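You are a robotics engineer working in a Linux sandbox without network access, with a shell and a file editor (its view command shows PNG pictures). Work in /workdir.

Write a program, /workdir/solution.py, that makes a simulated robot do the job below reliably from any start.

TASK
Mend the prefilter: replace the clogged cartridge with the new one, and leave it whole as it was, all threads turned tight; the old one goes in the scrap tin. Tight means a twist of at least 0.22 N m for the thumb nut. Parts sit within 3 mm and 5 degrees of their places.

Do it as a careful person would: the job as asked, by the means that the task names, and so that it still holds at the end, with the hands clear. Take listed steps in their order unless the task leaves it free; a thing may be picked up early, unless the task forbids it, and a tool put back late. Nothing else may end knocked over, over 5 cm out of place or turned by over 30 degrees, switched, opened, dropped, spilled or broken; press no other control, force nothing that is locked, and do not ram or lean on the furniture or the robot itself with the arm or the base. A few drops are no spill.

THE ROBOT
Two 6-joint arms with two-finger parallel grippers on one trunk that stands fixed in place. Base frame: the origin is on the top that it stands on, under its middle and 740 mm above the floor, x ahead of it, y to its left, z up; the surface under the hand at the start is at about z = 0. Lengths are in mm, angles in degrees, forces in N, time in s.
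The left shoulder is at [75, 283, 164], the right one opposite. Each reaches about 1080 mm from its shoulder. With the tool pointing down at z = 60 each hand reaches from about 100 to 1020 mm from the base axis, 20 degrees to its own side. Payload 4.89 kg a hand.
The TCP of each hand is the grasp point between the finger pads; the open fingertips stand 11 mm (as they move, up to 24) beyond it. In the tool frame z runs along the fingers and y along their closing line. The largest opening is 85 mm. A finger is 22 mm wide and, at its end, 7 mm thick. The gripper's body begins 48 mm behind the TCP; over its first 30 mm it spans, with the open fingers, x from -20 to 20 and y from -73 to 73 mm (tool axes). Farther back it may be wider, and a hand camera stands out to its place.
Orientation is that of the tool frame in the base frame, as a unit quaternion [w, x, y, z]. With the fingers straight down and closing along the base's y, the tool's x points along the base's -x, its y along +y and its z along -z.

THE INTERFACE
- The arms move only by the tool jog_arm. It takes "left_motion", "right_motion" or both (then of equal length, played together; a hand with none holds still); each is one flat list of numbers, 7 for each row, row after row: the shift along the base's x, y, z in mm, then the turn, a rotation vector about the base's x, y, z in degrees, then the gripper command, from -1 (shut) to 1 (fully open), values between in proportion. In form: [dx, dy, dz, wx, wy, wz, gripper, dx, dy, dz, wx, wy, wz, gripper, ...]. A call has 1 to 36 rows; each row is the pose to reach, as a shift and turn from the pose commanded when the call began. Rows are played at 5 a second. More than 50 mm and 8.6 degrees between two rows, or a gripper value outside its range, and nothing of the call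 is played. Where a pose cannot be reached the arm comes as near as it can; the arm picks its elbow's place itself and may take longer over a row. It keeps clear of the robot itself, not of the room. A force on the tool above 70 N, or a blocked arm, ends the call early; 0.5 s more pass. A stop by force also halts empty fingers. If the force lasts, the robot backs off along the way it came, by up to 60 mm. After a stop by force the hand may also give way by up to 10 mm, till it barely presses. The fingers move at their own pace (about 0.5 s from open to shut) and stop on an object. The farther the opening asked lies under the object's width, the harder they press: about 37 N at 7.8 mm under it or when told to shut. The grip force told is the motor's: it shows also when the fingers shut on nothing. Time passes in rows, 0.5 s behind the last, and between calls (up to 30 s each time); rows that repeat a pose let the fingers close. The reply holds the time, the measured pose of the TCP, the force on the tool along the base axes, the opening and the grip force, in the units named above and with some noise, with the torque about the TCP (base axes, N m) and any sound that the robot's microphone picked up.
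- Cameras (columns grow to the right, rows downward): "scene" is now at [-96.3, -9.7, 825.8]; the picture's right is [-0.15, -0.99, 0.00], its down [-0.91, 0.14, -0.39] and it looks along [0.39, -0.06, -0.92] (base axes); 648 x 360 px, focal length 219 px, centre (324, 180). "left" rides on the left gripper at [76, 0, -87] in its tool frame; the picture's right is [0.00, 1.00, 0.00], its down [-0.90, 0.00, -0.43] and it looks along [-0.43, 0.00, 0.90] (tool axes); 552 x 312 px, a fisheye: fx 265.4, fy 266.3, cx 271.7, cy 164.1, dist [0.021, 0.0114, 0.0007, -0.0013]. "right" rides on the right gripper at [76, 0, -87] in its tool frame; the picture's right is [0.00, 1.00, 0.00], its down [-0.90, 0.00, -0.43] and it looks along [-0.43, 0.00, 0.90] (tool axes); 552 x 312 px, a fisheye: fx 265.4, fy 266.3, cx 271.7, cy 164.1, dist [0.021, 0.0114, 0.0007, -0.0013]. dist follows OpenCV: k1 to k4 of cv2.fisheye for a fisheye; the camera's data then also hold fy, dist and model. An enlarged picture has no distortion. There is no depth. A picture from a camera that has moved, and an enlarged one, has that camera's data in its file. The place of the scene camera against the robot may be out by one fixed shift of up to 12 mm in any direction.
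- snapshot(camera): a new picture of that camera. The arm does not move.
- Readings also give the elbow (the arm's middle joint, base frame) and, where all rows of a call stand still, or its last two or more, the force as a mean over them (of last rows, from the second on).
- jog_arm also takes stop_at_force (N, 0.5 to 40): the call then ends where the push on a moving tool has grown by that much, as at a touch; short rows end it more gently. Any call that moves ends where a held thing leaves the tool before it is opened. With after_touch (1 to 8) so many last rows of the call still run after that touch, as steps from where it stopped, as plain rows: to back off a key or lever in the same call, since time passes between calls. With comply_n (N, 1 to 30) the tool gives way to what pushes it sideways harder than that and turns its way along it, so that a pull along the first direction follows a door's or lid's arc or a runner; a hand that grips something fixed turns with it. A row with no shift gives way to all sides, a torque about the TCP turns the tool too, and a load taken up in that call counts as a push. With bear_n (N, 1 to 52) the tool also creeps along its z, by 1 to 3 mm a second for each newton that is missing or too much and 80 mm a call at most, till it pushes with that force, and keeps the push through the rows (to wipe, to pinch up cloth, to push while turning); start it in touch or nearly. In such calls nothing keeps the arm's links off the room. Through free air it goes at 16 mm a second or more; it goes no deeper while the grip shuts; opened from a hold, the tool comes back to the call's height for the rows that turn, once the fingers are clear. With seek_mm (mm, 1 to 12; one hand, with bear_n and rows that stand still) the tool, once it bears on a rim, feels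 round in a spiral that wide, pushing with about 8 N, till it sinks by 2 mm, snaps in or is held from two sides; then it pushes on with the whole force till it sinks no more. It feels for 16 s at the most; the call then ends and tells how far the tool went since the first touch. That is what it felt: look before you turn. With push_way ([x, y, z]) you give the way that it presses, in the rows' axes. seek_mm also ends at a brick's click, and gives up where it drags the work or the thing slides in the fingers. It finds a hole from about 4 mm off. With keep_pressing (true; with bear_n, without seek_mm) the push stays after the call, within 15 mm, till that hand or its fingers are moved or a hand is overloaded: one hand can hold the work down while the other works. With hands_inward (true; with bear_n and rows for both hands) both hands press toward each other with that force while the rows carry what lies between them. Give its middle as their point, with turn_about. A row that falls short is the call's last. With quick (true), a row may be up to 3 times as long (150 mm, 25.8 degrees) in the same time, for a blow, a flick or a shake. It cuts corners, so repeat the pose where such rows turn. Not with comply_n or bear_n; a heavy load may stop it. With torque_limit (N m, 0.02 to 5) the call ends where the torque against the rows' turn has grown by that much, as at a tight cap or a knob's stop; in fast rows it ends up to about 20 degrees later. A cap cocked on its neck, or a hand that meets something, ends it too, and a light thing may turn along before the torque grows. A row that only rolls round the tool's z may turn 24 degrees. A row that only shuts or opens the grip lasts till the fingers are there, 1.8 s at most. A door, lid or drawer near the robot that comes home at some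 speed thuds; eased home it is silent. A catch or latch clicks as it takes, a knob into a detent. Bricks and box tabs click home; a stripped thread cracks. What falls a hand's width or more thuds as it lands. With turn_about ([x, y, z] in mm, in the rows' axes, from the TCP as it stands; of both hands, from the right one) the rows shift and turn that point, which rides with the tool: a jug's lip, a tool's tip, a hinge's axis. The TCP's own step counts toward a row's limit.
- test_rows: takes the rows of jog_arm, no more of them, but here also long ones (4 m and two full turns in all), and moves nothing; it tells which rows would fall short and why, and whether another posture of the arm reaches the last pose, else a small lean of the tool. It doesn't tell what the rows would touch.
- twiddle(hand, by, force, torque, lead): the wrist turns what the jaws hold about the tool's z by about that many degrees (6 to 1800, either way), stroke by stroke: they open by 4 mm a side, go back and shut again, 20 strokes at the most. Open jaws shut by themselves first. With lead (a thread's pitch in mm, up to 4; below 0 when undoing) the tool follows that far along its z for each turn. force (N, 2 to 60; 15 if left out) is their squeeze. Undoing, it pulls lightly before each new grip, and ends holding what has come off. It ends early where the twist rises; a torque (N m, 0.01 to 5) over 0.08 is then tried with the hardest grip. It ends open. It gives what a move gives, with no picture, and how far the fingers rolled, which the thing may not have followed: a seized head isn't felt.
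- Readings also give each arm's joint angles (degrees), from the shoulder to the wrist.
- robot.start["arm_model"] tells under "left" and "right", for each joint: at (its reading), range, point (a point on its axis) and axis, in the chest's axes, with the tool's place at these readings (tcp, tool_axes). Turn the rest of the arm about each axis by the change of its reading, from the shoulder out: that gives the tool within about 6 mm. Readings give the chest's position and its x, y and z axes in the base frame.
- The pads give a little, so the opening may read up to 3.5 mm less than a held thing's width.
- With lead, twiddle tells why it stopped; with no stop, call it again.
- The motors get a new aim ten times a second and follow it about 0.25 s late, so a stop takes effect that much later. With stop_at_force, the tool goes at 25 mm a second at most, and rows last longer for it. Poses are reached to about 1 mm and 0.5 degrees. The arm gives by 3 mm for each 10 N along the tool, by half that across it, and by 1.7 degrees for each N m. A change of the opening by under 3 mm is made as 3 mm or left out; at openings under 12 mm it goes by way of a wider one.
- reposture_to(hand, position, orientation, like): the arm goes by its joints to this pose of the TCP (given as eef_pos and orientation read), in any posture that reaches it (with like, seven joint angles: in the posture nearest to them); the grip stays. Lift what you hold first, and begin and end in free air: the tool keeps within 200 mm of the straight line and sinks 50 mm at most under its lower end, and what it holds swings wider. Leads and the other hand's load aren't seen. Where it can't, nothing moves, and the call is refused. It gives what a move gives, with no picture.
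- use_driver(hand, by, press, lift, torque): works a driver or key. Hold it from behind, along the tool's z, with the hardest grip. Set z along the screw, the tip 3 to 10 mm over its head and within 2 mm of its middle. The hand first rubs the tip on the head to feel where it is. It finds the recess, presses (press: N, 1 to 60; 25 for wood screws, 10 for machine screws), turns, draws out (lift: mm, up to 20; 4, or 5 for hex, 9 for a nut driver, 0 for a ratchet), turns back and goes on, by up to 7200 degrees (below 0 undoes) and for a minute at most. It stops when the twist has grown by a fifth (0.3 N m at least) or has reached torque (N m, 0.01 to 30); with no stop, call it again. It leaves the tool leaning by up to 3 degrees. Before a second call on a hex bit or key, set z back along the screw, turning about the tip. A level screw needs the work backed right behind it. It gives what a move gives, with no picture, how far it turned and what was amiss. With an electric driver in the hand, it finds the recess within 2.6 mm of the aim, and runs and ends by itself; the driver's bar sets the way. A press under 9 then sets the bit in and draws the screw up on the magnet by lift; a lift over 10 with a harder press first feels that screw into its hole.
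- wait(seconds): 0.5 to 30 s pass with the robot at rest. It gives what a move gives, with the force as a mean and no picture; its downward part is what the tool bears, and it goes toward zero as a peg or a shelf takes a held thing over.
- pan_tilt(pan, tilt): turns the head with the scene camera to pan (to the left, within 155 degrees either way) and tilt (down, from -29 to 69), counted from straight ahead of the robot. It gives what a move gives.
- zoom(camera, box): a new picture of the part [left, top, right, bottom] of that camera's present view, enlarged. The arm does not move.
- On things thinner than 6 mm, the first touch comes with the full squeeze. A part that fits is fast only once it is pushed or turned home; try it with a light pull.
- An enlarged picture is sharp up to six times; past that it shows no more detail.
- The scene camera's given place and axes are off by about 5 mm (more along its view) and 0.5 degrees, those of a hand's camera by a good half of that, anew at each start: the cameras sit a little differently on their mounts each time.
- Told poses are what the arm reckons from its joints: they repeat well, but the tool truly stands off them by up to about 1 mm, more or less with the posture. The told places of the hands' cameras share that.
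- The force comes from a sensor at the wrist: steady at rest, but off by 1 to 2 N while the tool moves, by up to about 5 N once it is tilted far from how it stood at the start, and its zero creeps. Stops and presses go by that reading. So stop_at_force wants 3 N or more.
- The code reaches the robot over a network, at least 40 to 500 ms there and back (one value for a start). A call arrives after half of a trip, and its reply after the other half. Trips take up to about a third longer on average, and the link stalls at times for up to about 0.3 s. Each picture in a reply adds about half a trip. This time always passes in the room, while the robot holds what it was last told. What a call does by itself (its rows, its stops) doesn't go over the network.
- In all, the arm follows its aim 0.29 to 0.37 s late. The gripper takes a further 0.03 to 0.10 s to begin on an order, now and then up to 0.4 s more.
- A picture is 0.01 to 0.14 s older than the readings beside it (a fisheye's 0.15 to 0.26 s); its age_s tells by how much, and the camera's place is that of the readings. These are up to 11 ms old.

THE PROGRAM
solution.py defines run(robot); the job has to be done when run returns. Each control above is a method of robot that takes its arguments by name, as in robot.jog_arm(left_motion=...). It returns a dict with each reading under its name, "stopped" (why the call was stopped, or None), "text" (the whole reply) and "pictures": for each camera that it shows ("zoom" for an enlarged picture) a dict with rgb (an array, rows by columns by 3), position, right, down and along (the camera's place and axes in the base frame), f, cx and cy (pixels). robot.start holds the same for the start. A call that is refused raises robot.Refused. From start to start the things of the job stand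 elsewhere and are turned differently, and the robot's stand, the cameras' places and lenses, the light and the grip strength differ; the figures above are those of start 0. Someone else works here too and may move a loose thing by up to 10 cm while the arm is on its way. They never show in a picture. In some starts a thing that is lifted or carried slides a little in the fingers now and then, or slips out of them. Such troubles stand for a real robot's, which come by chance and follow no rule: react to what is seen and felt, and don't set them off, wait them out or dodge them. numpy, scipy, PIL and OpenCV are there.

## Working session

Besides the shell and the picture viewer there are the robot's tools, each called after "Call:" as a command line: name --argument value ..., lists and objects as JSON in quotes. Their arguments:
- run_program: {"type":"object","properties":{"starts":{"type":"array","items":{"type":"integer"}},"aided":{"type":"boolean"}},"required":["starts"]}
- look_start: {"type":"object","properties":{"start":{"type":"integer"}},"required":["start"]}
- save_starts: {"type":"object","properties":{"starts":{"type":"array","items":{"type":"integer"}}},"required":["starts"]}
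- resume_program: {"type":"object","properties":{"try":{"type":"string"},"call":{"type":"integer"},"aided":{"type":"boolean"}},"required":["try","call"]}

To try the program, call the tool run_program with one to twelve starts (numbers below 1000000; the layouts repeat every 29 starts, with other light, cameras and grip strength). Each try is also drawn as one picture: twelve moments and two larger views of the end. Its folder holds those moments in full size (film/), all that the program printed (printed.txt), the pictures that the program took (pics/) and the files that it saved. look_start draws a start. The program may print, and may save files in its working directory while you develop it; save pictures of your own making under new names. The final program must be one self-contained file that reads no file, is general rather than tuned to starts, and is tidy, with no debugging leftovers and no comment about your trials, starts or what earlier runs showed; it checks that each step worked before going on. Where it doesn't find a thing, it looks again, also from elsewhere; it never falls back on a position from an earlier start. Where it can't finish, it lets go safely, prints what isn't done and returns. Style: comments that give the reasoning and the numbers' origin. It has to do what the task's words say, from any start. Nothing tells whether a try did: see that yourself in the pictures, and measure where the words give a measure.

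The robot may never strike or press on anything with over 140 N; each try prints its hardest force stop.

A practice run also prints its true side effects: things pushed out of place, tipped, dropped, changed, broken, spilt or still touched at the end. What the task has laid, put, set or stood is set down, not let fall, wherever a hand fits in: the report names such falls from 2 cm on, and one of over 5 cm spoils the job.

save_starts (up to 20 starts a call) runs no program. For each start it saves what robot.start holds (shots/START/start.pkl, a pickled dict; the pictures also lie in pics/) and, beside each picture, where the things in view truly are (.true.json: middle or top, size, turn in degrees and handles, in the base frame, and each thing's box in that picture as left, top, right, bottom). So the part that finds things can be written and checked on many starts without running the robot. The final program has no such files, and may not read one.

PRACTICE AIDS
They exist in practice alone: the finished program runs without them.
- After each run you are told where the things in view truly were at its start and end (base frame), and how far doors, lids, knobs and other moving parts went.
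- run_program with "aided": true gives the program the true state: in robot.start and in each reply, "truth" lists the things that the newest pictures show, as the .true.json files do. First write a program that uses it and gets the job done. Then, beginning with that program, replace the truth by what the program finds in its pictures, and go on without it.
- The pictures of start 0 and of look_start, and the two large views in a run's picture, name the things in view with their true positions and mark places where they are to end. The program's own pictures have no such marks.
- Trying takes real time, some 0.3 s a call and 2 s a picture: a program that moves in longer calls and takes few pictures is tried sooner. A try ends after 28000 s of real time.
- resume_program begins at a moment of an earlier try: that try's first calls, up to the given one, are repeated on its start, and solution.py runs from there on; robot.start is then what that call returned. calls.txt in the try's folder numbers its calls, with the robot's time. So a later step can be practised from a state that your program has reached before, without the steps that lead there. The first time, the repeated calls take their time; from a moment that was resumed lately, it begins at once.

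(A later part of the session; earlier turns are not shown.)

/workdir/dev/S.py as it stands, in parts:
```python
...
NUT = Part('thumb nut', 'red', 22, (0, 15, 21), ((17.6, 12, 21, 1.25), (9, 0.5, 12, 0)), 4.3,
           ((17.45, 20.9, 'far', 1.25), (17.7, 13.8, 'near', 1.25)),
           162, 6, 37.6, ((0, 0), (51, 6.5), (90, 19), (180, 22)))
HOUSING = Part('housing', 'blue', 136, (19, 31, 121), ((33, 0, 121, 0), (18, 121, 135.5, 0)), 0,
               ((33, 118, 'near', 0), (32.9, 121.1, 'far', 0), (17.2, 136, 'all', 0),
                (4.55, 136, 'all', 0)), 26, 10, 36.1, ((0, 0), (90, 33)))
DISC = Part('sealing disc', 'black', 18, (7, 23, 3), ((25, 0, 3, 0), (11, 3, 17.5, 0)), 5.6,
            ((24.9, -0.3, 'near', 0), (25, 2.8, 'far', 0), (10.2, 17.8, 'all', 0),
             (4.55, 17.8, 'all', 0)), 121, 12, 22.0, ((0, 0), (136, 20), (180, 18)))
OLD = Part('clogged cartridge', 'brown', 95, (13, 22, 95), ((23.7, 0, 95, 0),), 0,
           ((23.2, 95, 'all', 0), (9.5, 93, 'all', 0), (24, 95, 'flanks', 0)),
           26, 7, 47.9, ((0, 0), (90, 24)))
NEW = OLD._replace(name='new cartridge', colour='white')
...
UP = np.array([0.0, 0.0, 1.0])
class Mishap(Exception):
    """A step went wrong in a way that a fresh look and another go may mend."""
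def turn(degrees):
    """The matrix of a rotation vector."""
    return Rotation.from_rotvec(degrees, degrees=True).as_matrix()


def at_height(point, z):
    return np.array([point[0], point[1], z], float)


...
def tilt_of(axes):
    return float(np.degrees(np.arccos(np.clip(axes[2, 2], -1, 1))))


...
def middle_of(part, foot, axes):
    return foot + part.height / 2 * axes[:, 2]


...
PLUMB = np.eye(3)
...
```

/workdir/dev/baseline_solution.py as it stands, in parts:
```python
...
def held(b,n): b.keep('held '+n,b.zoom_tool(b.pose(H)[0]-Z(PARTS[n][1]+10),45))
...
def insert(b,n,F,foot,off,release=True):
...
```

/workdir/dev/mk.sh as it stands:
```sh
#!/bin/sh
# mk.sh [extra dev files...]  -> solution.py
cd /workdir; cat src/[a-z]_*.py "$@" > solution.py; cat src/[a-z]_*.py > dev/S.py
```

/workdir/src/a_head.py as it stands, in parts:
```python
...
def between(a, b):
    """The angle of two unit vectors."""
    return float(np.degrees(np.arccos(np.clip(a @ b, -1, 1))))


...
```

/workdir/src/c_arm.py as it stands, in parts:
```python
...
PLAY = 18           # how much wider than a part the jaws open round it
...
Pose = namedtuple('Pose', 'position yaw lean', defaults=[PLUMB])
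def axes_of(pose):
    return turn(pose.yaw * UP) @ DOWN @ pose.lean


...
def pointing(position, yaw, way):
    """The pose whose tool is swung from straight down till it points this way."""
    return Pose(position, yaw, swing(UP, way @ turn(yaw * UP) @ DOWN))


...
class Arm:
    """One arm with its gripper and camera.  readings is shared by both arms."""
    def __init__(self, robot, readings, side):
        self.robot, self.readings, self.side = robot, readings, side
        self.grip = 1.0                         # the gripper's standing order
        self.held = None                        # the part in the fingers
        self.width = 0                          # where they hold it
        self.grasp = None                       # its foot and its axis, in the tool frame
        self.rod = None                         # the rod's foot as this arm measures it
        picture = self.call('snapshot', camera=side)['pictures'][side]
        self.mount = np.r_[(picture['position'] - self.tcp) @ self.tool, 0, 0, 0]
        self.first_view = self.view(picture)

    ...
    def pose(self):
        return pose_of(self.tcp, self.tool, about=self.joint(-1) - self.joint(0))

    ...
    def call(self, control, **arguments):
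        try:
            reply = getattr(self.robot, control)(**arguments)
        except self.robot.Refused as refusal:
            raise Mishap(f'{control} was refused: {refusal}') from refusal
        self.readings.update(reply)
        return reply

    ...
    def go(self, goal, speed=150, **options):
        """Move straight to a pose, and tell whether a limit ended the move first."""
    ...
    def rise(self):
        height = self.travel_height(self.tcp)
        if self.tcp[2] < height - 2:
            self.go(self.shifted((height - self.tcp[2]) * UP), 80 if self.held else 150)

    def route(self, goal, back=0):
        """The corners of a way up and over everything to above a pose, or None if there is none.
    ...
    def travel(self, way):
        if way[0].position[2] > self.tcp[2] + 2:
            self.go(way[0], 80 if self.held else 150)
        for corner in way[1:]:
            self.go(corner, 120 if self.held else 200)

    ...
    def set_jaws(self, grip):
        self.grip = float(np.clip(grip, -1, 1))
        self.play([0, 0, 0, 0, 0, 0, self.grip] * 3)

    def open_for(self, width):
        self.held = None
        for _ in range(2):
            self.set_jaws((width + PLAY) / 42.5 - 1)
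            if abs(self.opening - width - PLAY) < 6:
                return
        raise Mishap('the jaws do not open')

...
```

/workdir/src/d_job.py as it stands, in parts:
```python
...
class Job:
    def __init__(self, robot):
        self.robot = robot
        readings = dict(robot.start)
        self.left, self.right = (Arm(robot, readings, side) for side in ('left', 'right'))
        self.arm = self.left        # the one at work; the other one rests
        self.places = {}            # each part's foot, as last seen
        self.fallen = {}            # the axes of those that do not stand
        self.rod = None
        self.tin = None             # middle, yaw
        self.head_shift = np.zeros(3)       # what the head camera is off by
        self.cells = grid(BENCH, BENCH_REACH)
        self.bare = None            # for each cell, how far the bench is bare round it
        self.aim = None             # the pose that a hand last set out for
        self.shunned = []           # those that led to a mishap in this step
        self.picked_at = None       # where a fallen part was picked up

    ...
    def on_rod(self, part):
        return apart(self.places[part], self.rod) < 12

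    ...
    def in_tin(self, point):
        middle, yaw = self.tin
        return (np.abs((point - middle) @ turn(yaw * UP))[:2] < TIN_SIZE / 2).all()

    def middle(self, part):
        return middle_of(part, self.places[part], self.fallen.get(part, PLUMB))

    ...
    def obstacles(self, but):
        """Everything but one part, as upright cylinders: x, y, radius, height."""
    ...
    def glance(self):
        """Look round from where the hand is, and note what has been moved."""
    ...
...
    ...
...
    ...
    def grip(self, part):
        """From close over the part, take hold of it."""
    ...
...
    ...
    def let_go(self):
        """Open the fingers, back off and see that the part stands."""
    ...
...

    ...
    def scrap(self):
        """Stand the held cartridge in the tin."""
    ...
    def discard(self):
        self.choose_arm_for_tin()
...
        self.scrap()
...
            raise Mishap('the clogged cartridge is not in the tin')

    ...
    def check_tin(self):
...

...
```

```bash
        corners = view.project(BENCH + np.array([[x, y, 0] for x in (-260, 290) for y in (-400, 400)]))
        box = np.r_[np.maximum(corners.min(0), 0), np.minimum(corners.max(0), view.log.shape[1::-1])]
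        picture = self.arm.call('zoom', camera='scene', box=[int(edge) for edge in box])['pictures']['zoom']
        return View({**picture, 'position': picture['position'] + self.head_shift})

    def views(self):
        """One view of the bench after another, each with the middle of what it shows."""
        yield self.survey(), BENCH
        for side, x, y, yaw in LOOKOUTS:
            self.use(getattr(self, side))
            way = self.arm.route(Pose(np.array([x, y, 380.0]), yaw))
            if way:
                self.arm.travel(way)
                yield self.arm.snapshot(), (x, y, 0) + 150 * turn(yaw * UP)[:, 0]

    def seek(self, part):
        """Roughly where a part stands on the bench."""
        for view, centre in self.views():
            for foot in guesses(view, part, centre, BENCH_REACH):
                return foot
        raise Mishap(f'the {part.name} is nowhere to be seen')

    def seek_tin(self):
        for view, centre in self.views():
            middle, yaw, score = find_tin(view, centre, BENCH_REACH - 60)
            if score > 0.72:            # the leaflet's panels and the planks make up to 0.6
                self.tin = middle, yaw
                return
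        raise Mishap('the scrap tin is nowhere to be seen')

    def confirm(self, part, feet, slack=8):
        """Enlarge each guess and note the first at which the part really stands, if any."""
        for foot in feet:
            if not self.taken(part, middle_of(part, foot, PLUMB)):
                seen = self.arm.inspect(part, foot, rise=slack / 2)
                # The height tells a part from its picture in the leaflet, and its head from its foot.
                if seen and abs(seen.foot[2] - foot[2]) < slack:
                    self.note(part, seen.foot)
                    return True
        return False

    def glance(self):
        """Look round from where the hand is, and note what has been moved."""
        view = self.arm.snapshot()
        middle, yaw, score = find_tin(view, self.tin[0], 110)
        if score > 0.72:
            self.tin = middle, yaw
        for part, foot in self.places.items():
            if part is not self.arm.held and part not in self.fallen and not self.on_rod(part):
                feet = guesses(view, part, foot, 110)
                if all(apart(guess, foot) > 10 for guess in feet):
                    self.confirm(part, feet[:1])
        return view

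    def identify(self, part, middle):
        """Look at a spot from two sides, and note the part's pose if that is what lies there."""
        points = [Pose(at_height(middle - back * turn(yaw * UP)[:, 0], TRAVEL), yaw)
                  for back in (0, 100, 200) for yaw in (0, -90, 90, -160, 160)]
        first = self.reach(points)
        if first is None:
            return False
        views = [self.arm.close_up(middle, part.height / 2 + 55)]
        found = pose_guesses(views[0], part, at_height(middle, 0), part.height / 2 + 30)[:10]
        if found and self.reach([point for point in points if point.yaw != first.yaw]):
            views.append(self.arm.close_up(middle, part.height / 2 + 55))
        sightings = [measure_lying(views, part, foot, axes) for _, foot, axes in found]
        for foot, axes, quality, _ in sorted(sightings, key=lambda s: -s.quality):
            # Wrong guesses come to 0.4, a clear housing to 0.55, the other parts to 0.7.
            if quality > 0.48 and not self.taken(part, middle_of(part, foot, axes)):
                self.note(part, foot, axes)
                return True
        return False

    def search(self, part):
        """Find a part that may have been moved or have fallen, over or not."""
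        last, checked = self.places[part], [self.rod]
        if apart(last, self.rod) < 60 and self.reach([Pose(at_height(self.rod, TRAVEL), 0)]):
            if self.confirm(part, [at_height(self.rod, part.seat + 6 * (part is NUT))], slack=10):
                return
        for view, centre in self.views():
            poses = [(foot, PLUMB) for foot in guesses(view, part, centre, BENCH_REACH)]
            poses += [guess[1:] for guess in pose_guesses(view, part, centre, BENCH_REACH)]
            spots = []
            for middle in (middle_of(part, *pose) for pose in poses):
                if all(apart(middle, spot) > 35 for spot in checked + spots) and not self.taken(part, middle):
                    spots.append(middle)
            for middle in sorted(spots[:6], key=lambda spot: apart(spot, last)):
                checked.append(middle)
                if self.identify(part, middle):
                    return
        raise Mishap(f'the {part.name} is nowhere to be seen')

    # Choosing an arm and a pose.

    def use(self, arm):
        if arm is not self.arm:
            self.arm.rest()
            self.arm = arm

    def reach(self, poses, back=0):
        """Bring a hand over the first of these poses that it can get to, and return that."""
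        poses = sorted(poses, key=lambda pose: any(
            np.linalg.norm(pose.position - bad.position) < 25 and np.trace(axes_of(pose).T @ axes_of(bad)) > 2.85
            for bad in self.shunned))       # a trace of 2.85 is a turn of 22 degrees
        for first in range(0, len(poses), 10):
            for arm in [self.arm] if self.arm.held else [self.arm, self.other]:
                self.use(arm)
                for pose in poses[first:first + 10]:
                    way = arm.route(pose, back)
                    if way:
                        self.aim = pose
                        arm.travel(way)
                        return pose
        return None

    def awkwardness(self, pose, width, things):
        """How little room these obstacles leave the open hand; under 10 is ample."""
        middles, radii = hand_balls(pose, width + PLAY)
        aside = np.linalg.norm(middles[:, None, :2] - things[:, :2], axis=2) - things[:, 2]
        above = middles[:, 2:] - things[:, 3]
        gaps = (np.hypot(aside.clip(0), above.clip(0)) + np.maximum(aside, above).clip(max=0)).min(1) - radii
        # The leaflet slopes back from somewhere behind the filter: the less that way the better.
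        behind = (middles @ (1, 0, -0.6) + radii).max() - self.rod[0] - 80
        return (((20 - gaps).clip(0) ** 2).sum() / 40 + 50 * (gaps.min() < 1)
                + max(behind, 0) / 4 + abs(pose.yaw) / 12)

    def square_grasps(self, part):
        """Poses that grip a standing part's top from straight above, the roomiest first."""
        foot, things = self.places[part], self.obstacles(part)
        things = things[np.linalg.norm(things[:, :2] - foot[:2], axis=1) > 12]     # not the stack it is in
        poses = [Pose(foot + (part.height + part.lift) * UP, yaw) for yaw in range(-135, 136, 15)]
        return sorted(poses, key=lambda pose: self.awkwardness(pose, part.width, things))

    def skew_grasps(self, part):
        """Poses that grip a part askew, the best first: by its top, or crosswise round its widest."""
        foot, axis = self.places[part], self.fallen.get(part, PLUMB)[:, 2]
        radius, bottom, top, lobe = part.solids[0]
        floor = max(lowest(part, foot, self.fallen.get(part, PLUMB)), 0) + 2.5
        things, ranked = self.obstacles(part), []
        leans = [(0, 0), *product((15, 30), range(0, 360, 30))]
        for lean, bearing in leans:
            way = turn(bearing * UP) @ turn([0, lean, 0]) @ -UP
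            skew = between(axis, -way)
            if 5 < skew < 40:
                # The pads' last 8 mm take the top; it is then stood up with the hand leaning by skew.
                heights, bite, width, fee = [part.height + part.lift + 8 - TIPS], 8, part.width, skew ** 2 / 40
            elif skew > 70:
                heights = (bottom + top) / 2 + np.array([0, -20, 15] if top - bottom > 50 else [0])
                bite, width, fee = TIPS, 2 * (radius + lobe), 30
            else:
                continue
            # The jaws shut across the part's axis; along the tool it leaves them free.
            lines = ([np.cross(axis, way) / np.sin(np.radians(skew))] if skew < 174 else
                     [turn(yaw * UP)[:, 1] for yaw in range(0, 180, 30)])
            for jaws in (side * np.cross(np.cross(way, line), way) for line in lines for side in (1, -1)):
                axes = np.c_[np.cross(jaws, way), jaws, way]
                # How far the fingers' corners hang under the middle between their tips.
                hang = 11 * abs(axes[2, 0]) + (width / 2 + PLAY / 2 + 7) * abs(axes[2, 1])
                options = []
                # Off-centre, a finger may get in beside a wall; it rolls a lying cylinder aside.
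                for height, aside in product(heights, (0, 6, -6, 15, -15)[:5 if top - bottom > 50 else 3]):
                    point = foot + height * axis + aside * jaws
                    depth = min(bite, (point[2] - hang - floor) / -way[2])
                    pose = pose_of(point + (depth - TIPS) * way, axes)
                    cost = self.awkwardness(pose, width, things) + abs(aside) + 4 * max(8 - depth, 0)
                    options.append((cost, pose))
                cost, pose = min(options, key=lambda option: option[0])
                # A top that faces the camera leaves the other hand little room.
                cost += fee + lean ** 2 / 40 + 8 * (axis @ axes[:, 0] > 0.8)
                ranked.append((cost, pose))
                if abs(pose.yaw) > 120:         # the wrist may have to go the other way round
                    ranked.append((cost + 5, pose._replace(yaw=pose.yaw - np.copysign(360, pose.yaw))))
        return [pose for _, pose in sorted(ranked, key=lambda option: option[0])]

    # Getting ready.

    def get_ready(self):
        self.right.rest()
        self.left.rest()
        self.arm.call('pan_tilt', pan=-5, tilt=64)      # the bench between the two shoulders
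        rough = self.seek(FILTER)
        for arm in (self.right, self.left):
            self.use(arm)
            self.calibrate(rough)
        self.rod = self.left.rod
        self.places = {part: at_height(self.rod, part.seat) for part in (NUT, HOUSING, DISC, OLD)}
        for guess in guesses(self.survey(), FILTER, self.rod, 0)[:1]:
            self.head_shift += self.rod - guess
        self.bare = bare_bench(self.survey(), self.cells)
        self.seek_tin()
        self.places[NEW] = self.seek(NEW)

    def calibrate(self, rough):
        """Find the rod's axis and the camera's mount together.

        The filter stands still while the wrist turns over it, so whatever of it
        seems to turn along is the camera's error; two heights part the camera's
        shift from its turn.
        """
        arm = self.arm
        arm.travel_to(Pose(at_height(rough, TRAVEL), 0))
        found = guesses(arm.snapshot(), FILTER, rough, 20)
        if not found:
            raise Mishap('the hand camera does not see the prefilter')
        rod, views, sightings = found[0], [], []
        low = FILTER.height + HOVER
        for z, yaw in ((TRAVEL, 0), (TRAVEL, -100), (low, -100), (low, 0), (low, 100)):
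            arm.settle(Pose(at_height(rod, z), yaw), 100)
            views.append(arm.close_up(rod + 165 * UP, 58))
            sightings.append(measure(views[-1], FILTER, rod, rise=4))
            if sightings[-1] is None:
                raise Mishap('the hand camera cannot make out the prefilter')
        # First without the turn: each view shows the rod off by the camera's shift.
        matrix = np.vstack([np.c_[np.eye(3)[:, :2], -view.hand[1]] for view in views])
        x, y, *shift = np.linalg.lstsq(matrix, np.concatenate([s.foot for s in sightings]), rcond=None)[0]
        for view in views:
            view.mount = arm.mount + np.r_[shift, 0, 0, 0]
        best = fit(views, FILTER, np.array([x, y, 0]), sightings[-1].axes, rise=0.6, calibrate=True)
        if best.quality < 0.6:
            raise Mishap('the views of the prefilter do not agree')
        arm.rod, arm.mount = at_height(best.foot, 0), best.mount

    # Picking up.

    def approach(self, part):
        """Bring the open hand close over the part.  Tells whether it stands there to be gripped."""
        for _ in range(4):
            foot = self.places[part]
            pose = None if part in self.fallen else self.reach(self.square_grasps(part))
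            if pose is None:
                break
            self.arm.open_for(part.width)
            if not self.on_rod(part):
                if not self.confirm(part, guesses(self.glance(), part, foot, 110)):
                    break
                if apart(self.places[part], foot) > 10:
                    continue        # it has been moved: choose arm and yaw anew
            self.arm.lower(Pose(self.places[part] + (part.height + HOVER) * UP, pose.yaw))
            if not self.confirm(part, [self.places[part]], slack=6):
                break
            if apart(self.places[part], self.arm.tcp) < 10:
                return True
        return False

    def grip(self, part):
        """From close over the part, take hold of it."""
        arm, foot = self.arm, self.places[part]
        if part is NUT and self.on_rod(part):
            foot = at_height(arm.rod, foot[2])
        yaw = arm.pose.yaw
        arm.settle(Pose(at_height(foot, arm.tcp[2]), yaw))
        pose = Pose(foot + (part.height + part.lift) * UP, yaw)
        if arm.feel(pose, 8):
            raise Mishap(f'the fingers met something beside the {part.name}')
        arm.settle(pose)
        arm.clamp(part, part.width)

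    def fetch(self, part):
        """Get the part squarely into the fingers, wherever it is and however it lies."""
        for _ in range(4):
            if self.approach(part):
                return self.grip(part)
            self.search(part)
            if part in self.fallen or not self.reach(self.square_grasps(part)):
                self.grip_askew(part)
                if self.arm.skew > 60:
                    return self.hand_over()
                self.park()
        raise Mishap(f'the {part.name} keeps getting away')

    def grip_askew(self, part):
        """Take hold of a part that has fallen over, or that only a leaning hand can reach."""
        pose = self.reach(self.skew_grasps(part), back=60)
        if pose is None:
            raise Mishap(f'the {part.name} is out of reach')
        arm, axis = self.arm, self.fallen.get(part, PLUMB)[:, 2]
        radius, _, _, lobe = part.solids[0]
        width = 2 * (radius + lobe) if between(axis, -axes_of(pose)[:, 2]) > 60 else part.width
        arm.open_for(width)
        arm.lower(backed(pose, 60))
        # Fingers that are stopped a little short may still get a hold.
        if arm.feel(pose, 10) and np.linalg.norm(arm.tcp - pose.position) > 16:
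            raise Mishap(f'the fingers met something beside the {part.name}')
        arm.clamp(part, width)
        self.picked_at = arm.pose
        # The jaws have centred it between them.
        arm.grasp = (self.places[part] - arm.tcp) @ arm.tool * (1, 0, 1), axis @ arm.tool

    def hand_over(self):
        """Pass a part that is held crosswise to the other hand, which takes it squarely by its top."""
        giver, taker, part = self.arm, self.other, self.arm.held
        # Each hand leans toward the other by half of the part's skew, and aslant
        # across the bench: straight across, the wrists' joints would line up.
        ahead = turn((55 if giver is self.right else 235) * UP)[:, 0]
        ahead, down = np.sin(np.radians(giver.skew / 2)) * ahead, np.cos(np.radians(giver.skew / 2)) * -UP
        offers = [pointing(MEETING, yaw, ahead + down) for yaw in range(-210, 211, 15)]
        offers.sort(key=lambda pose: between(axes_of(pose) @ giver.grasp[1], ahead - down) + abs(pose.yaw) / 8)
        giver.rise()
        if self.reach(offers[:8]) is None:
            raise Mishap(f'the {part.name} cannot be held out to the other hand')
        try:
            self.take_from(giver, taker)
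            giver.open_for(giver.width)
            self.arm = taker
        finally:
            idle = self.other
            idle.open_for(giver.width if idle is giver else part.width)
            if np.linalg.norm(idle.tcp - MEETING) < 200:
                idle.go(backed(idle.pose, 70), 60)
            idle.rest()

    def take_from(self, giver, taker):
        part, foot, axes = giver.held, giver.foot, giver.part_axes
        reach = part.height + part.lift
        middles, radii = (values[:-6] for values in hand_balls(giver.pose, giver.width + PLAY))

        def cost(pose):
            own, sizes = (values[:-6] for values in hand_balls(pose, part.width + PLAY))
            gap = (np.linalg.norm(own[:, None] - middles, axis=2) - sizes[:, None] - radii).min()
            return abs(pose.yaw) / 30 - min(gap, 15)

        poses = [pointing(foot + reach * axes[:, 2], yaw, -axes[:, 2]) for yaw in range(-195, 196, 15)]
        pose, way = next(((pose, way) for pose in sorted(poses, key=cost)[:10]
                          if (way := taker.route(pose, back=110))), (None, None))
        if way is None:
            raise Mishap(f'the other hand cannot get at the {part.name}')
        taker.open_for(part.width)
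        taker.travel(way)
        taker.go(backed(pose, HOVER - part.lift), 60)
        # Against the black hand it may not show; it is then where the giver reckons.
        seen = taker.inspect(part, foot, axes, rise=4, tilt=6)
        if seen:
            pose = pointing(seen.foot + reach * seen.axes[:, 2], pose.yaw, -seen.axes[:, 2])
            taker.settle(backed(pose, HOVER - part.lift))
        if taker.feel(pose, 8):
            raise Mishap(f'the other hand met something beside the {part.name}')
        taker.clamp(part, part.width)

    # Putting down.

    def let_go(self):
        """Open the fingers, back off and see that the part stands."""
        arm, part = self.arm, self.arm.held
        self.note(part, arm.foot)
        arm.open_for(arm.width)
        arm.go(backed(arm.pose, HOVER - part.lift), 60)
        if not self.confirm(part, [self.places[part]], slack=6):
            self.search(part)

    def set_down(self, spot, yaw):
        """From over the spot, stand the held part on it."""
        arm = self.arm
        arm.check_grasp()
        arm.lower(arm.holding_at(spot + 15 * UP, yaw))
        if not arm.feel(arm.holding_at(spot - 10 * UP, yaw), 4, speed=15):
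            raise Mishap(f'the {arm.held.name} felt nothing under it')
        self.let_go()

    def carry_over(self, places):
        """Bring the held part over the first place, a spot and a yaw, that is in reach."""
        poses = [self.arm.holding_at(spot, yaw) for spot, yaw in places]
        pose = self.reach(poses)
        if pose is None:
            raise Mishap(f'there is no place in reach for the {self.arm.held.name}')
        return next(place for place, own in zip(places, poses) if own is pose)

    def room(self, part, spots):
        """How far each spot is from everything else."""
        things = np.vstack([self.obstacles(part), (*self.rod[:2], 80, 0), (*self.tin[0][:2], 60, 0)])
        return (np.linalg.norm(spots[..., None, :2] - things[:, :2], axis=-1) - things[:, 2]).min(-1)

    def parking_places(self):
        """Spots of bare bench for the held part, each with a yaw, the best first."""
        arm, things = self.arm, self.obstacles(self.arm.held)
        spots, bare = self.cells[::14, ::14].reshape(-1, 3), self.bare[::14, ::14].ravel()
        room = self.room(arm.held, spots)
        margin = np.min([np.hypot(*(spots[:, :2] - (x, y)).T) - radius for x, y, radius in UNREACHED], axis=0)
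        # 85 from the next thing lets the open hand, 73 to each side, in at any yaw;
        # with a margin of 100 the part stays in easy reach if somebody moves it.
        score = (np.minimum(room, 85) + np.minimum(bare, 70) + np.minimum(margin, 100) / 2
                 - np.linalg.norm(spots - self.rod, axis=1) / 10)
        free = np.flatnonzero((room > 45) & (bare > 40) & (margin > 20))
        ranked = []
        for k in free[np.argsort(-score[free])[:30]]:
            cost, yaw = min((self.awkwardness(arm.holding_at(spots[k], yaw), arm.width, things), yaw)
                            for yaw in range(-135, 136, 15))
            ranked.append((cost - score[k], spots[k], yaw))
        return [place[1:] for place in sorted(ranked, key=lambda place: place[0])]

    def park(self):
        """Stand the held part on free bench."""
        self.arm.rise()
        for _ in range(4):
            spot, yaw = self.carry_over(self.parking_places())
            self.glance()
            if self.room(self.arm.held, spot) > 45:
                return self.set_down(spot, yaw)
        raise Mishap(f'no spot stays free for the {self.arm.held.name}')

    def tin_places(self):
        """Spots on the tin's floor, from its middle outward, with 10 mm to spare at the walls."""
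        middle, yaw = self.tin
        offsets = [(x, y, TIN_FLOOR) for x in (0, -18, 18, -35, 35) for y in (0, -20, 20)]
        return [(middle + turn(yaw * UP) @ offset, hand)
                for offset in sorted(offsets, key=np.linalg.norm) for hand in (0, -70, 70, -135, 135)]

    def choose_arm_for_tin(self):
        self.seek_tin()
        for spot, yaw in self.tin_places():
            for arm in (self.left, self.right):
                if arm.route(Pose(spot + (OLD.height + OLD.lift) * UP, yaw)):
                    return self.use(arm)
        raise Mishap('the scrap tin is out of reach')

    def scrap(self):
        """Stand the held cartridge in the tin."""
        self.arm.rise()
        for _ in range(4):
            expected = self.tin[0]
            place = self.carry_over(self.tin_places())
            # The cartridge hides a side of the tin, so less of the rim has to do.
            middle, yaw, score = find_tin(self.arm.snapshot(), expected, 110)
            if score < 0.55:
                break
            self.tin = middle, yaw
            if apart(middle, expected) < 5:
                return self.set_down(*place)
        raise Mishap('the tin is not where it was')

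    def check_square(self):
        arm = self.arm
        if not arm.check_grasp() or arm.skew > 20:
            raise Mishap(f'the {arm.held.name} does not sit in the fingers as it should')

    def bring_over_rod(self):
        """Hold the part upright over the rod's tip, as it sits in the fingers now."""
        arm = self.arm
        arm.rise()
        arm.travel_to(arm.holding_at(at_height(arm.rod, CARRY), 0))
        self.check_square()
        arm.settle(arm.holding_at(at_height(arm.rod, ROD_TOP + 8), 0))

    def fit_on_rod(self):
        """Slide the held part down the rod to its seat."""
        arm, part = self.arm, self.arm.held
        self.bring_over_rod()
        goal = arm.holding_at(at_height(arm.rod, part.seat - 6), 0)
        for force in (8, 8, 15, 25):
            touched = arm.feel(goal, force)
            if not touched or arm.foot[2] > part.seat + 2.5:
                self.check_square()
            if touched and arm.foot[2] < part.seat + 2.5:
                return self.let_go()
            if touched:
                # It stands on a chamfer or a rim: feel round for the way in.
                arm.play([0, 0, 0, 0, 0, 0, arm.grip] * 3, bear_n=force, seek_mm=4)
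            goal = arm.shifted((part.seat - 6 - arm.foot[2]) * UP)
        raise Mishap(f'the {part.name} does not go down to its seat')

    # The nut.

    def regrip_nut(self, wrist):
        """Let go of the nut on the rod, wind the wrist back and grip it squarely again."""
        arm = self.arm
        arm.open_for(NUT.width)
        arm.wind_to(wrist)
        arm.settle(Pose(at_height(arm.rod, self.places[NUT][2] + NUT.height + NUT.lift), arm.pose.yaw))
        arm.clamp(NUT, NUT.width)

    def turn_nut(self, angle, **options):
        """Turn the held nut along its thread.  Tells whether a limit ended that."""
        before = self.arm.pose.yaw
        stopped = self.arm.spin(angle, lead=PITCH, **options)
        self.places[NUT] = self.places[NUT] + (self.arm.pose.yaw - before) / 360 * PITCH * UP
        return stopped

    def thread_holds(self):
        # The arm gives 3 mm for 10 N, so a nut on its thread stops this pull within 8 mm.
        return self.arm.feel(self.arm.shifted(8 * UP), 7, speed=15)

    def unscrew(self):
        """Turn the nut, held on the rod, till it comes off."""
        # The rod stands 12 mm out of the housing: no more turns than that can be needed.
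        for _ in range(int((ROD_TOP - NUT.seat) / PITCH * 360 / STROKE)):
            self.regrip_nut(-STROKE / 2)
            self.turn_nut(STROKE, step=20)
            if not self.thread_holds():
                self.arm.go(self.arm.shifted(15 * UP), 60)
                return self.arm.wind_to(0)
        raise Mishap('the nut does not come off')

    def start_thread(self):
        """Set the held nut on the rod's tip and turn it till the thread has caught."""
        arm = self.arm
        self.bring_over_rod()
        for _ in range(4):
            arm.wind_to(STROKE / 2)
            self.check_square()
            # The nut's own tilt shows only to 2 degrees; less than 4 is left to the thread.
            if arm.skew > 4 or np.hypot(*arm.grasp[0][:2]) > 2.5:
                raise Mishap('the nut has slid in the fingers')
            top = arm.grasp[0] + NUT.height * arm.grasp[1]
            arm.grasp = top + NUT.height * UP, -UP
            arm.settle(arm.holding_at(at_height(arm.rod, ROD_TOP + 5), arm.pose.yaw))
            if not arm.feel(arm.shifted(-18 * UP), 5, speed=10):
                raise Mishap('the nut missed the rod')
            # A nut that runs true takes next to no twist; a cocked one binds.
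            binds = arm.spin(-STROKE, step=12, bear_n=5, torque_limit=0.15)
            self.note(NUT, arm.foot + 1.5 * UP)         # the push of 5 N bends the arm by that
            if binds:
                arm.wind_to(STROKE / 2 + 20)
            if self.thread_holds():
                return
            arm.go(arm.shifted(8 * UP), 60)
        raise Mishap('the nut does not catch the thread')

    def screw_on(self):
        """Run the held nut down on the housing and tighten it."""
        if not self.on_rod(NUT) or not self.thread_holds():
            self.start_thread()
        self.let_go()
        self.fetch(NUT)
        for _ in range(int((ROD_TOP - NUT.seat) / PITCH * 360 / STROKE)):
            self.regrip_nut(STROKE / 2)
            # Running takes 0.02 N m, so 0.14 is the seat.
            if self.turn_nut(-STROKE, step=12, torque_limit=0.14) and self.tighten():
                return self.let_go()
        raise Mishap('the nut does not come tight')

    def tighten(self):
        """Pull the seated nut tight with a fresh grip.  Tells whether it took the twist."""
        self.regrip_nut(60)
        # The twist's reading chatters by nearly as much as the twist itself, so the
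        # limit is about twice the 0.22 N m asked for.  A few degrees more make sure
        # of it and are well short of harming the thread.
        tight = self.turn_nut(-45, step=3, torque_limit=0.5)
        if tight:
            self.turn_nut(-10, step=2.5)
        return tight

    # The steps.  Each may be begun again after a mishap; whatever has fallen into
    # its place is then picked up and set down properly all the same.

    def take_off(self, part):
        if self.on_rod(part):
            self.fetch(part)
            if part is NUT and self.on_rod(part):
                self.unscrew()
            self.park()
        if self.on_rod(part):
            raise Mishap(f'the {part.name} is still on the rod')

    def discard(self):
        self.choose_arm_for_tin()
        self.fetch(OLD)
        self.scrap()
        if not self.scrapped():
            raise Mishap('the clogged cartridge is not in the tin')

    def scrapped(self):
        self.arm.rise()
        self.glance()
        return self.in_tin(self.middle(OLD))

    def put_on(self, part):
        self.fetch(part)
        self.fit_on_rod()
        if not self.fitted(part):
            raise Mishap(f'the {part.name} does not sit in its place')

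    def fasten(self):
        self.fetch(NUT)
        self.screw_on()
        if not self.fitted(NUT):
            raise Mishap('the nut is tight before it is down on the housing')

    def check_tin(self):
        if not self.scrapped():
            self.discard()

    # Mishaps.

    def free_hand(self):
        """Leave the working hand empty and up, without letting anything fall.

        Returns the part that it has had to give up unseen, if any.
        """
        arm, part = self.arm, self.arm.held
        if arm.slipped:
            self.note(part, at_height(arm.foot, 0))
        elif part and arm.skew > 60:
            arm.travel_to(self.picked_at)
            arm.lower(backed(self.picked_at, 15))
            arm.feel(self.picked_at, 4)
        elif part and not (part is NUT and apart(arm.tcp, self.rod) < 12 and self.thread_holds()):
            arm.check_grasp()
            return self.park()
        if arm.grip == -1:
            arm.open_for(part.width if part else 50)
        arm.rise()
        if abs(arm.joint(-1)) > 135:
            arm.wind_to(0)
        return part

    def persist(self, step):
        """Do a step, again after each mishap.  Tells whether it got done."""
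        self.shunned = []
        for attempt in range(TRIES):
            try:
                lost = self.free_hand() if attempt else None
                if lost:
                    self.search(lost)
                step()
                return True
            except Mishap as mishap:
                print(f'Mishap: {mishap}.')
                self.shunned += [self.aim] if self.aim else []
        return False

    def stand_back(self):
        self.free_hand()
        self.arm.rest()


def run(robot):
    job = Job(robot)
    steps = [('find the things', job.get_ready),
             ('unscrew the thumb nut', lambda: job.take_off(NUT)),
             ('take off the housing', lambda: job.take_off(HOUSING)),
             ('take off the sealing disc', lambda: job.take_off(DISC)),
             ('put the clogged cartridge in the scrap tin', job.discard),
             ('fit the new cartridge', lambda: job.put_on(NEW)),
             ('fit the sealing disc', lambda: job.put_on(DISC)),
             ('fit the housing', lambda: job.put_on(HOUSING)),
             ('screw the thumb nut tight', job.fasten),
             ('see that the clogged cartridge is still in the tin', job.check_tin)]
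    while steps and job.persist(steps[0][1]):
        steps.pop(0)
    if not job.persist(job.stand_back):
        steps.append(('take the hands clear', None))
    print('Not done: ' + '; '.join(name for name, _ in steps) + '.' if steps else 'The prefilter is mended.')
E
```

```text
(no output)
```

```bash
cd /workdir; python3 - <<'E'
p='src/d_job.py'; s=open(p).read()
def rep(a,b,n=1):
    global s
    assert s.count(a)==n,(a,s.count(a)); s=s.replace(a,b)
rep('''        self.let_go()
        self.fetch(NUT)
''','''        self.let_go()
        if not self.on_rod(NUT):
            raise Mishap('the nut has fallen off the rod')
        self.grip(NUT)
''')
rep('''            lines = ([np.cross(axis, way) / np.sin(np.radians(skew))] if skew < 174 else
                     [turn(yaw * UP)[:, 1] for yaw in range(0, 180, 30)])
            for jaws in (side * np.cross(np.cross(way, line), way) for line in lines for side in (1, -1)):
''','''            lines = ([np.cross(axis, way) / np.sin(np.radians(skew))] if skew < 174 else
                     [axes_of(pointing(foot, yaw, way))[:, 1] for yaw in range(0, 180, 30)])
            for jaws in (side * across for across in lines for side in (1, -1)):
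''')
rep("arm.open_for(part.width if part else 50)","arm.open_for(max(arm.opening, arm.width))")
rep('''        self.scrap()
        if not self.scrapped():
            raise Mishap('the clogged cartridge is not in the tin')

    def scrapped(self):
        self.arm.rise()
        self.glance()
        return self.in_tin(self.middle(OLD))
''','''        self.scrap()
        self.scrapped = self.in_tin(self.middle(OLD))
        if not self.scrapped:
            raise Mishap('the clogged cartridge is not in the tin')

    def take_out(self):
        # Should it get lost on the way, the filter is mended first.
        if self.on_rod(OLD):
            self.discard()
''')
rep('''    def check_tin(self):
        if not self.scrapped():
            self.discard()
''','''    def clear_up(self):
        self.arm.rise()
        self.glance()
        if not (self.scrapped and self.in_tin(self.middle(OLD))):
            self.discard()
''')
rep("('put the clogged cartridge in the scrap tin', job.discard)","('take out the clogged cartridge', job.take_out)")
rep("('see that the clogged cartridge is still in the tin', job.check_tin)","('leave the clogged cartridge in the scrap tin', job.clear_up)")
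rep('''        self.picked_at = None ''','''        self.scrapped = False       # whether the clogged cartridge has been stood in the tin
        self.picked_at = None ''')
open(p,'w').write(s)
p='src/c_arm.py'; s=open(p).read()
rep('''        self.held = None
        for _ in range(2):
            self.set_jaws((width + PLAY) / 42.5 - 1)
            if abs(self.opening - width - PLAY) < 6:''','''        self.held, opening = None, min(width + PLAY, 85)
        for _ in range(2):
            self.set_jaws(opening / 42.5 - 1)
            if abs(self.opening - opening) < 6:''')
open(p,'w').write(s)
E
cat > dev/dbg.py <<'E'

# ---- dev only
import builtins, traceback, time
np.set_printoptions(precision=1, suppress=True, linewidth=200)
_log=open('log.txt','w'); _J=[None]; _n=[0]
def _L(*a):
    t=_J[0].left.readings['t'] if _J[0] else 0
    builtins.print(f'[{t:.0f} #{_n[0]}]',*a,file=_log,flush=True)
def print(*a): _L('PRINT',*a); builtins.print(*a)
_TN={'thumb nut':'thumb nut','housing':'filter housing','sealing disc':'sealing disc','clogged cartridge':'clogged cartridge','new cartridge':'new cartridge','prefilter':'filter housing'}
_K={}
def _tr(part):
    t=_K.get(_TN[part.name]); return t and (t['centre'],t['foot_top_z'][0],t['yaw'],t['tilt'])
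def _p(x):
    if isinstance(x,Pose): return f'P({x.position} yaw {x.yaw:.0f} lean {between(axes_of(x)[:,2],-UP):.0f})'
    return x.name if isinstance(x,Part) else x.side if isinstance(x,Arm) else x
_call=Arm.call
def _c(self,control,**a):
    r=_call(self,control,**a); _n[0]+=1
    for t in r.get('truth') or []: _K[t['name']]=t
    ex=[l for l in r['text'].split('\n') if control=='jog_arm' and (not l.startswith(('t:','left','right','chest','head pan','stop','hardest')) or 'out of reach' in l)]
    if ex: _L('TEXT',ex)
    if r.get('stopped') and control=='jog_arm': _L('   stop',r['stopped'][:150] if 'as much as' not in r['stopped'] else '',{k:v for k,v in a.items() if 'motion' not in k},self.tcp,'yaw %.1f'%self.pose.yaw,r[self.side+'_force'],_tr(self.held) if self.held else '')
    return r
Arm.call=_c
_insp=Arm.inspect
def _i(self,part,foot,axes=PLUMB,rise=2,tilt=0):
    s=_insp(self,part,foot,axes,rise,tilt)
    _L('   inspect',part.name,'exp',foot,'->',*((s.foot,'dtilt %.1f q %.2f'%(between(s.axes[:,2],axes[:,2]),s.quality),'spin %.1f'%(np.degrees(np.arctan2(s.axes[1,0],s.axes[0,0]))%60) if part is NUT else '') if s else ['NONE']),_tr(part) or '')
    return s
Arm.inspect=_i
_ml=measure_lying; _ML=[]
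def measure_lying(*a):
    s=_ml(*a); _ML.append(s); return s
_ft=find_tin
def find_tin(view,c,r):
    o=_ft(view,c,r); _L('   tin',o[0],o[1],round(o[2],2)); return o
def _wrap(cls,name):
    f=getattr(cls,name)
    def g(self,*a,**k):
        if cls is Job: _J[0]=self
        if name!='reach': _L(name,(self.arm if cls is Job else self).side,*[_p(x) for x in a if not isinstance(x,list)])
        r=f(self,*a,**k)
        if name=='reach': _L('   reach',self.arm.side,_p(r),next((i for i,x in enumerate(a[0]) if x is r),None),'of',len(a[0]))
        if name=='calibrate': _L('   rod',self.arm.rod,'mount',self.arm.mount)
        if name=='check_grasp': _L('   grasp top',self.grasp[0]+self.held.height*self.grasp[1],np.degrees(self.grasp[1][:2]))
        if name=='clamp': _L('   opening',self.opening,self.readings[self.side+'_force'])
        if name=='tighten': _L('   tight',r,'yaw %.1f'%self.arm.pose.yaw,_tr(NUT))
        if name=='identify':
            _L('   identified',r,*['| %s t%.0f q%.2f'%(middle_of(a[0],s.foot,s.axes),tilt_of(s.axes),s.quality) for s in sorted(_ML,key=lambda s:-s.quality)[:3]],_tr(a[0])); _ML.clear()
        return r
    setattr(cls,name,g)
for _m in 'get_ready calibrate take_off discard put_on fasten clear_up free_hand search identify reach grip_askew hand_over take_from set_down unscrew start_thread screw_on tighten fit_on_rod scrap grip'.split(): _wrap(Job,_m)
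for _m in 'check_grasp clamp'.split(): _wrap(Arm,_m)
E
cat > dev/x3.py <<'E'

# ---- dev: drop parts on purpose
_rise=Arm.rise; _D={}; _run=run
def run(robot):
    rng=np.random.default_rng(int(abs(robot.start['left_eef_pos'][0])*10+abs(robot.start['chest position'][0])*10)+_SEED)
    _D['rng']=rng; _D['todo']=[_PARTS[k] for k in rng.permutation(len(_PARTS))[:_N]]; _L('PLAN',[p.name for p in _D['todo']])
    _run(robot)
def _r(self):
    _rise(self); part=self.held; job=_J[0]
    if part not in _D['todo'] or self.skew>10: return
    _D['todo'].remove(part); rng=_D['rng']
    for _ in range(200):
        spot=job.rod+turn(rng.uniform(0,360)*UP)[:,0]*rng.uniform(95,190)
        if spot[0]>job.rod[0]+50 or job.room(part,spot)<_ROOM: continue
        ang=rng.uniform(50,100) if part.height<30 else rng.uniform(22,40)
        z=rng.uniform(260,290) if part.height<30 else part.height+rng.uniform(120,190)
        yaw=rng.uniform(-70,70)
        goal=Pose(at_height(spot,z),yaw,turn([0,ang,0]))
        way=self.route(goal._replace(position=at_height(spot,340)))
        if way and self.route(goal): break
    self.travel(way); self.go(goal)
    self.call('jog_arm',**{self.side+'_motion':[0,0,0,0,0,0,1]*4+[0,0,0,0,0,0,-1]*4})
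    self.held=None; self.go(Pose(at_height(spot,340),0)); self.held=part; self.grasp=(0*UP,-UP)
    _L('DROP',part.name,spot,'z %.0f ang %.0f'%(z,ang))
    raise Mishap('dropped on purpose')
Arm.rise=_r
E
cat > dev/c1.py <<'E'
_SEED=0; _N=5; _ROOM=30; _PARTS=[NUT,HOUSING,DISC,OLD,NEW]
E
dev/mk.sh dev/dbg.py dev/x3.py dev/c1.py; python3 -m pyflakes dev/S.py; python3 --version; python3 - <<'E'
import sys,time; sys.path.insert(0,'/workdir/dev')
from S import *
import S
np.set_printoptions(precision=1,suppress=True)
j=Job.__new__(Job); j.rod=np.array([340.,120,0]); j.tin=(np.array([317.,-116,0]),4); j.places={NEW:np.array([171.,98,24]),NUT:np.array([200.,250,6.5]),DISC:np.array([104.,212,0]),HOUSING:np.array([430.,-20,33]),OLD:np.array([270.,-75,28])}
j.fallen={NEW:turn(30*UP)@turn([0,90,0]),NUT:turn([0,51,0]),HOUSING:turn(190*UP)@turn([0,90,0]),OLD:turn(4*UP)@turn([0,90,0])}
for part in j.places:
    t=time.time(); G=j.skew_grasps(part); print(part.name,len(G),'%.1fs'%(time.time()-t))
    for g in G[:4]: print('  ',g.position,'%.0f'%g.yaw,axes_of(g)[:,2],'%.0f'%between(j.fallen.get(part,PLUMB)[:,2],-axes_of(g)[:,2]),'%.0f'%j.awkwardness(g,40,j.obstacles(part)))
E
```

```text
Python 3.13.15
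new cartridge 66 0.1s
   [212.1 121.8  25.3] 30 [ 0.  0. -1.] 90 2
   [213.2 123.7  32.2] 29 [-0.1 -0.2 -1. ] 77 2
   [211.  119.8  32.2] 29 [ 0.1  0.2 -1. ] 103 2
   [212.1 124.7  34.9] 29 [-0.  -0.3 -1. ] 83 2
thumb nut 27 0.0s
   [217.7 250.   27.6] 0 [-0.5  0.  -0.9] 21 4
   [214.2 250.   29. ] 0 [-0.3  0.  -1. ] 36 0
   [217.7 250.   27.6] 180 [-0.5  0.  -0.9] 21 19
   [206.7 250.   27.5] -0 [ 0.5 -0.  -0.9] 81 0
sealing disc 66 0.0s
   [107.8 212.   29.5] 0 [-0.3  0.  -1. ] 15 0
   [100.2 212.   29.5] -0 [ 0.3 -0.  -1. ] 15 0
   [100.7 210.1  29.5] 30 [ 0.2  0.1 -1. ] 15 3
   [107.3 213.9  29.5] 30 [-0.2 -0.1 -1. ] 15 2
housing 66 0.1s
   [392.6 -41.2  37.1] 11 [ 0.1 -0.2 -1. ] 85 88
   [392.6 -41.2  37.1] -169 [ 0.1 -0.2 -1. ] 85 101
   [387.8 -26.7  47. ] 13 [ 0.2 -0.4 -0.9] 80 85
   [392.6 -41.2  37.1] 191 [ 0.1 -0.2 -1. ] 85 103
clogged cartridge 66 0.1s
   [316.5 -65.   46.4] 3 [ 0.   0.5 -0.9] 92 218
   [319.9 -64.3  46.7] 7 [-0.3  0.4 -0.9] 77 222
   [313.1 -64.1  46.2] 0 [ 0.3  0.4 -0.9] 106 228
   [315.4 -58.8  38.7] 3 [ 0.1  0.2 -1. ] 98 265
python3.13: No module named pyflakes
```

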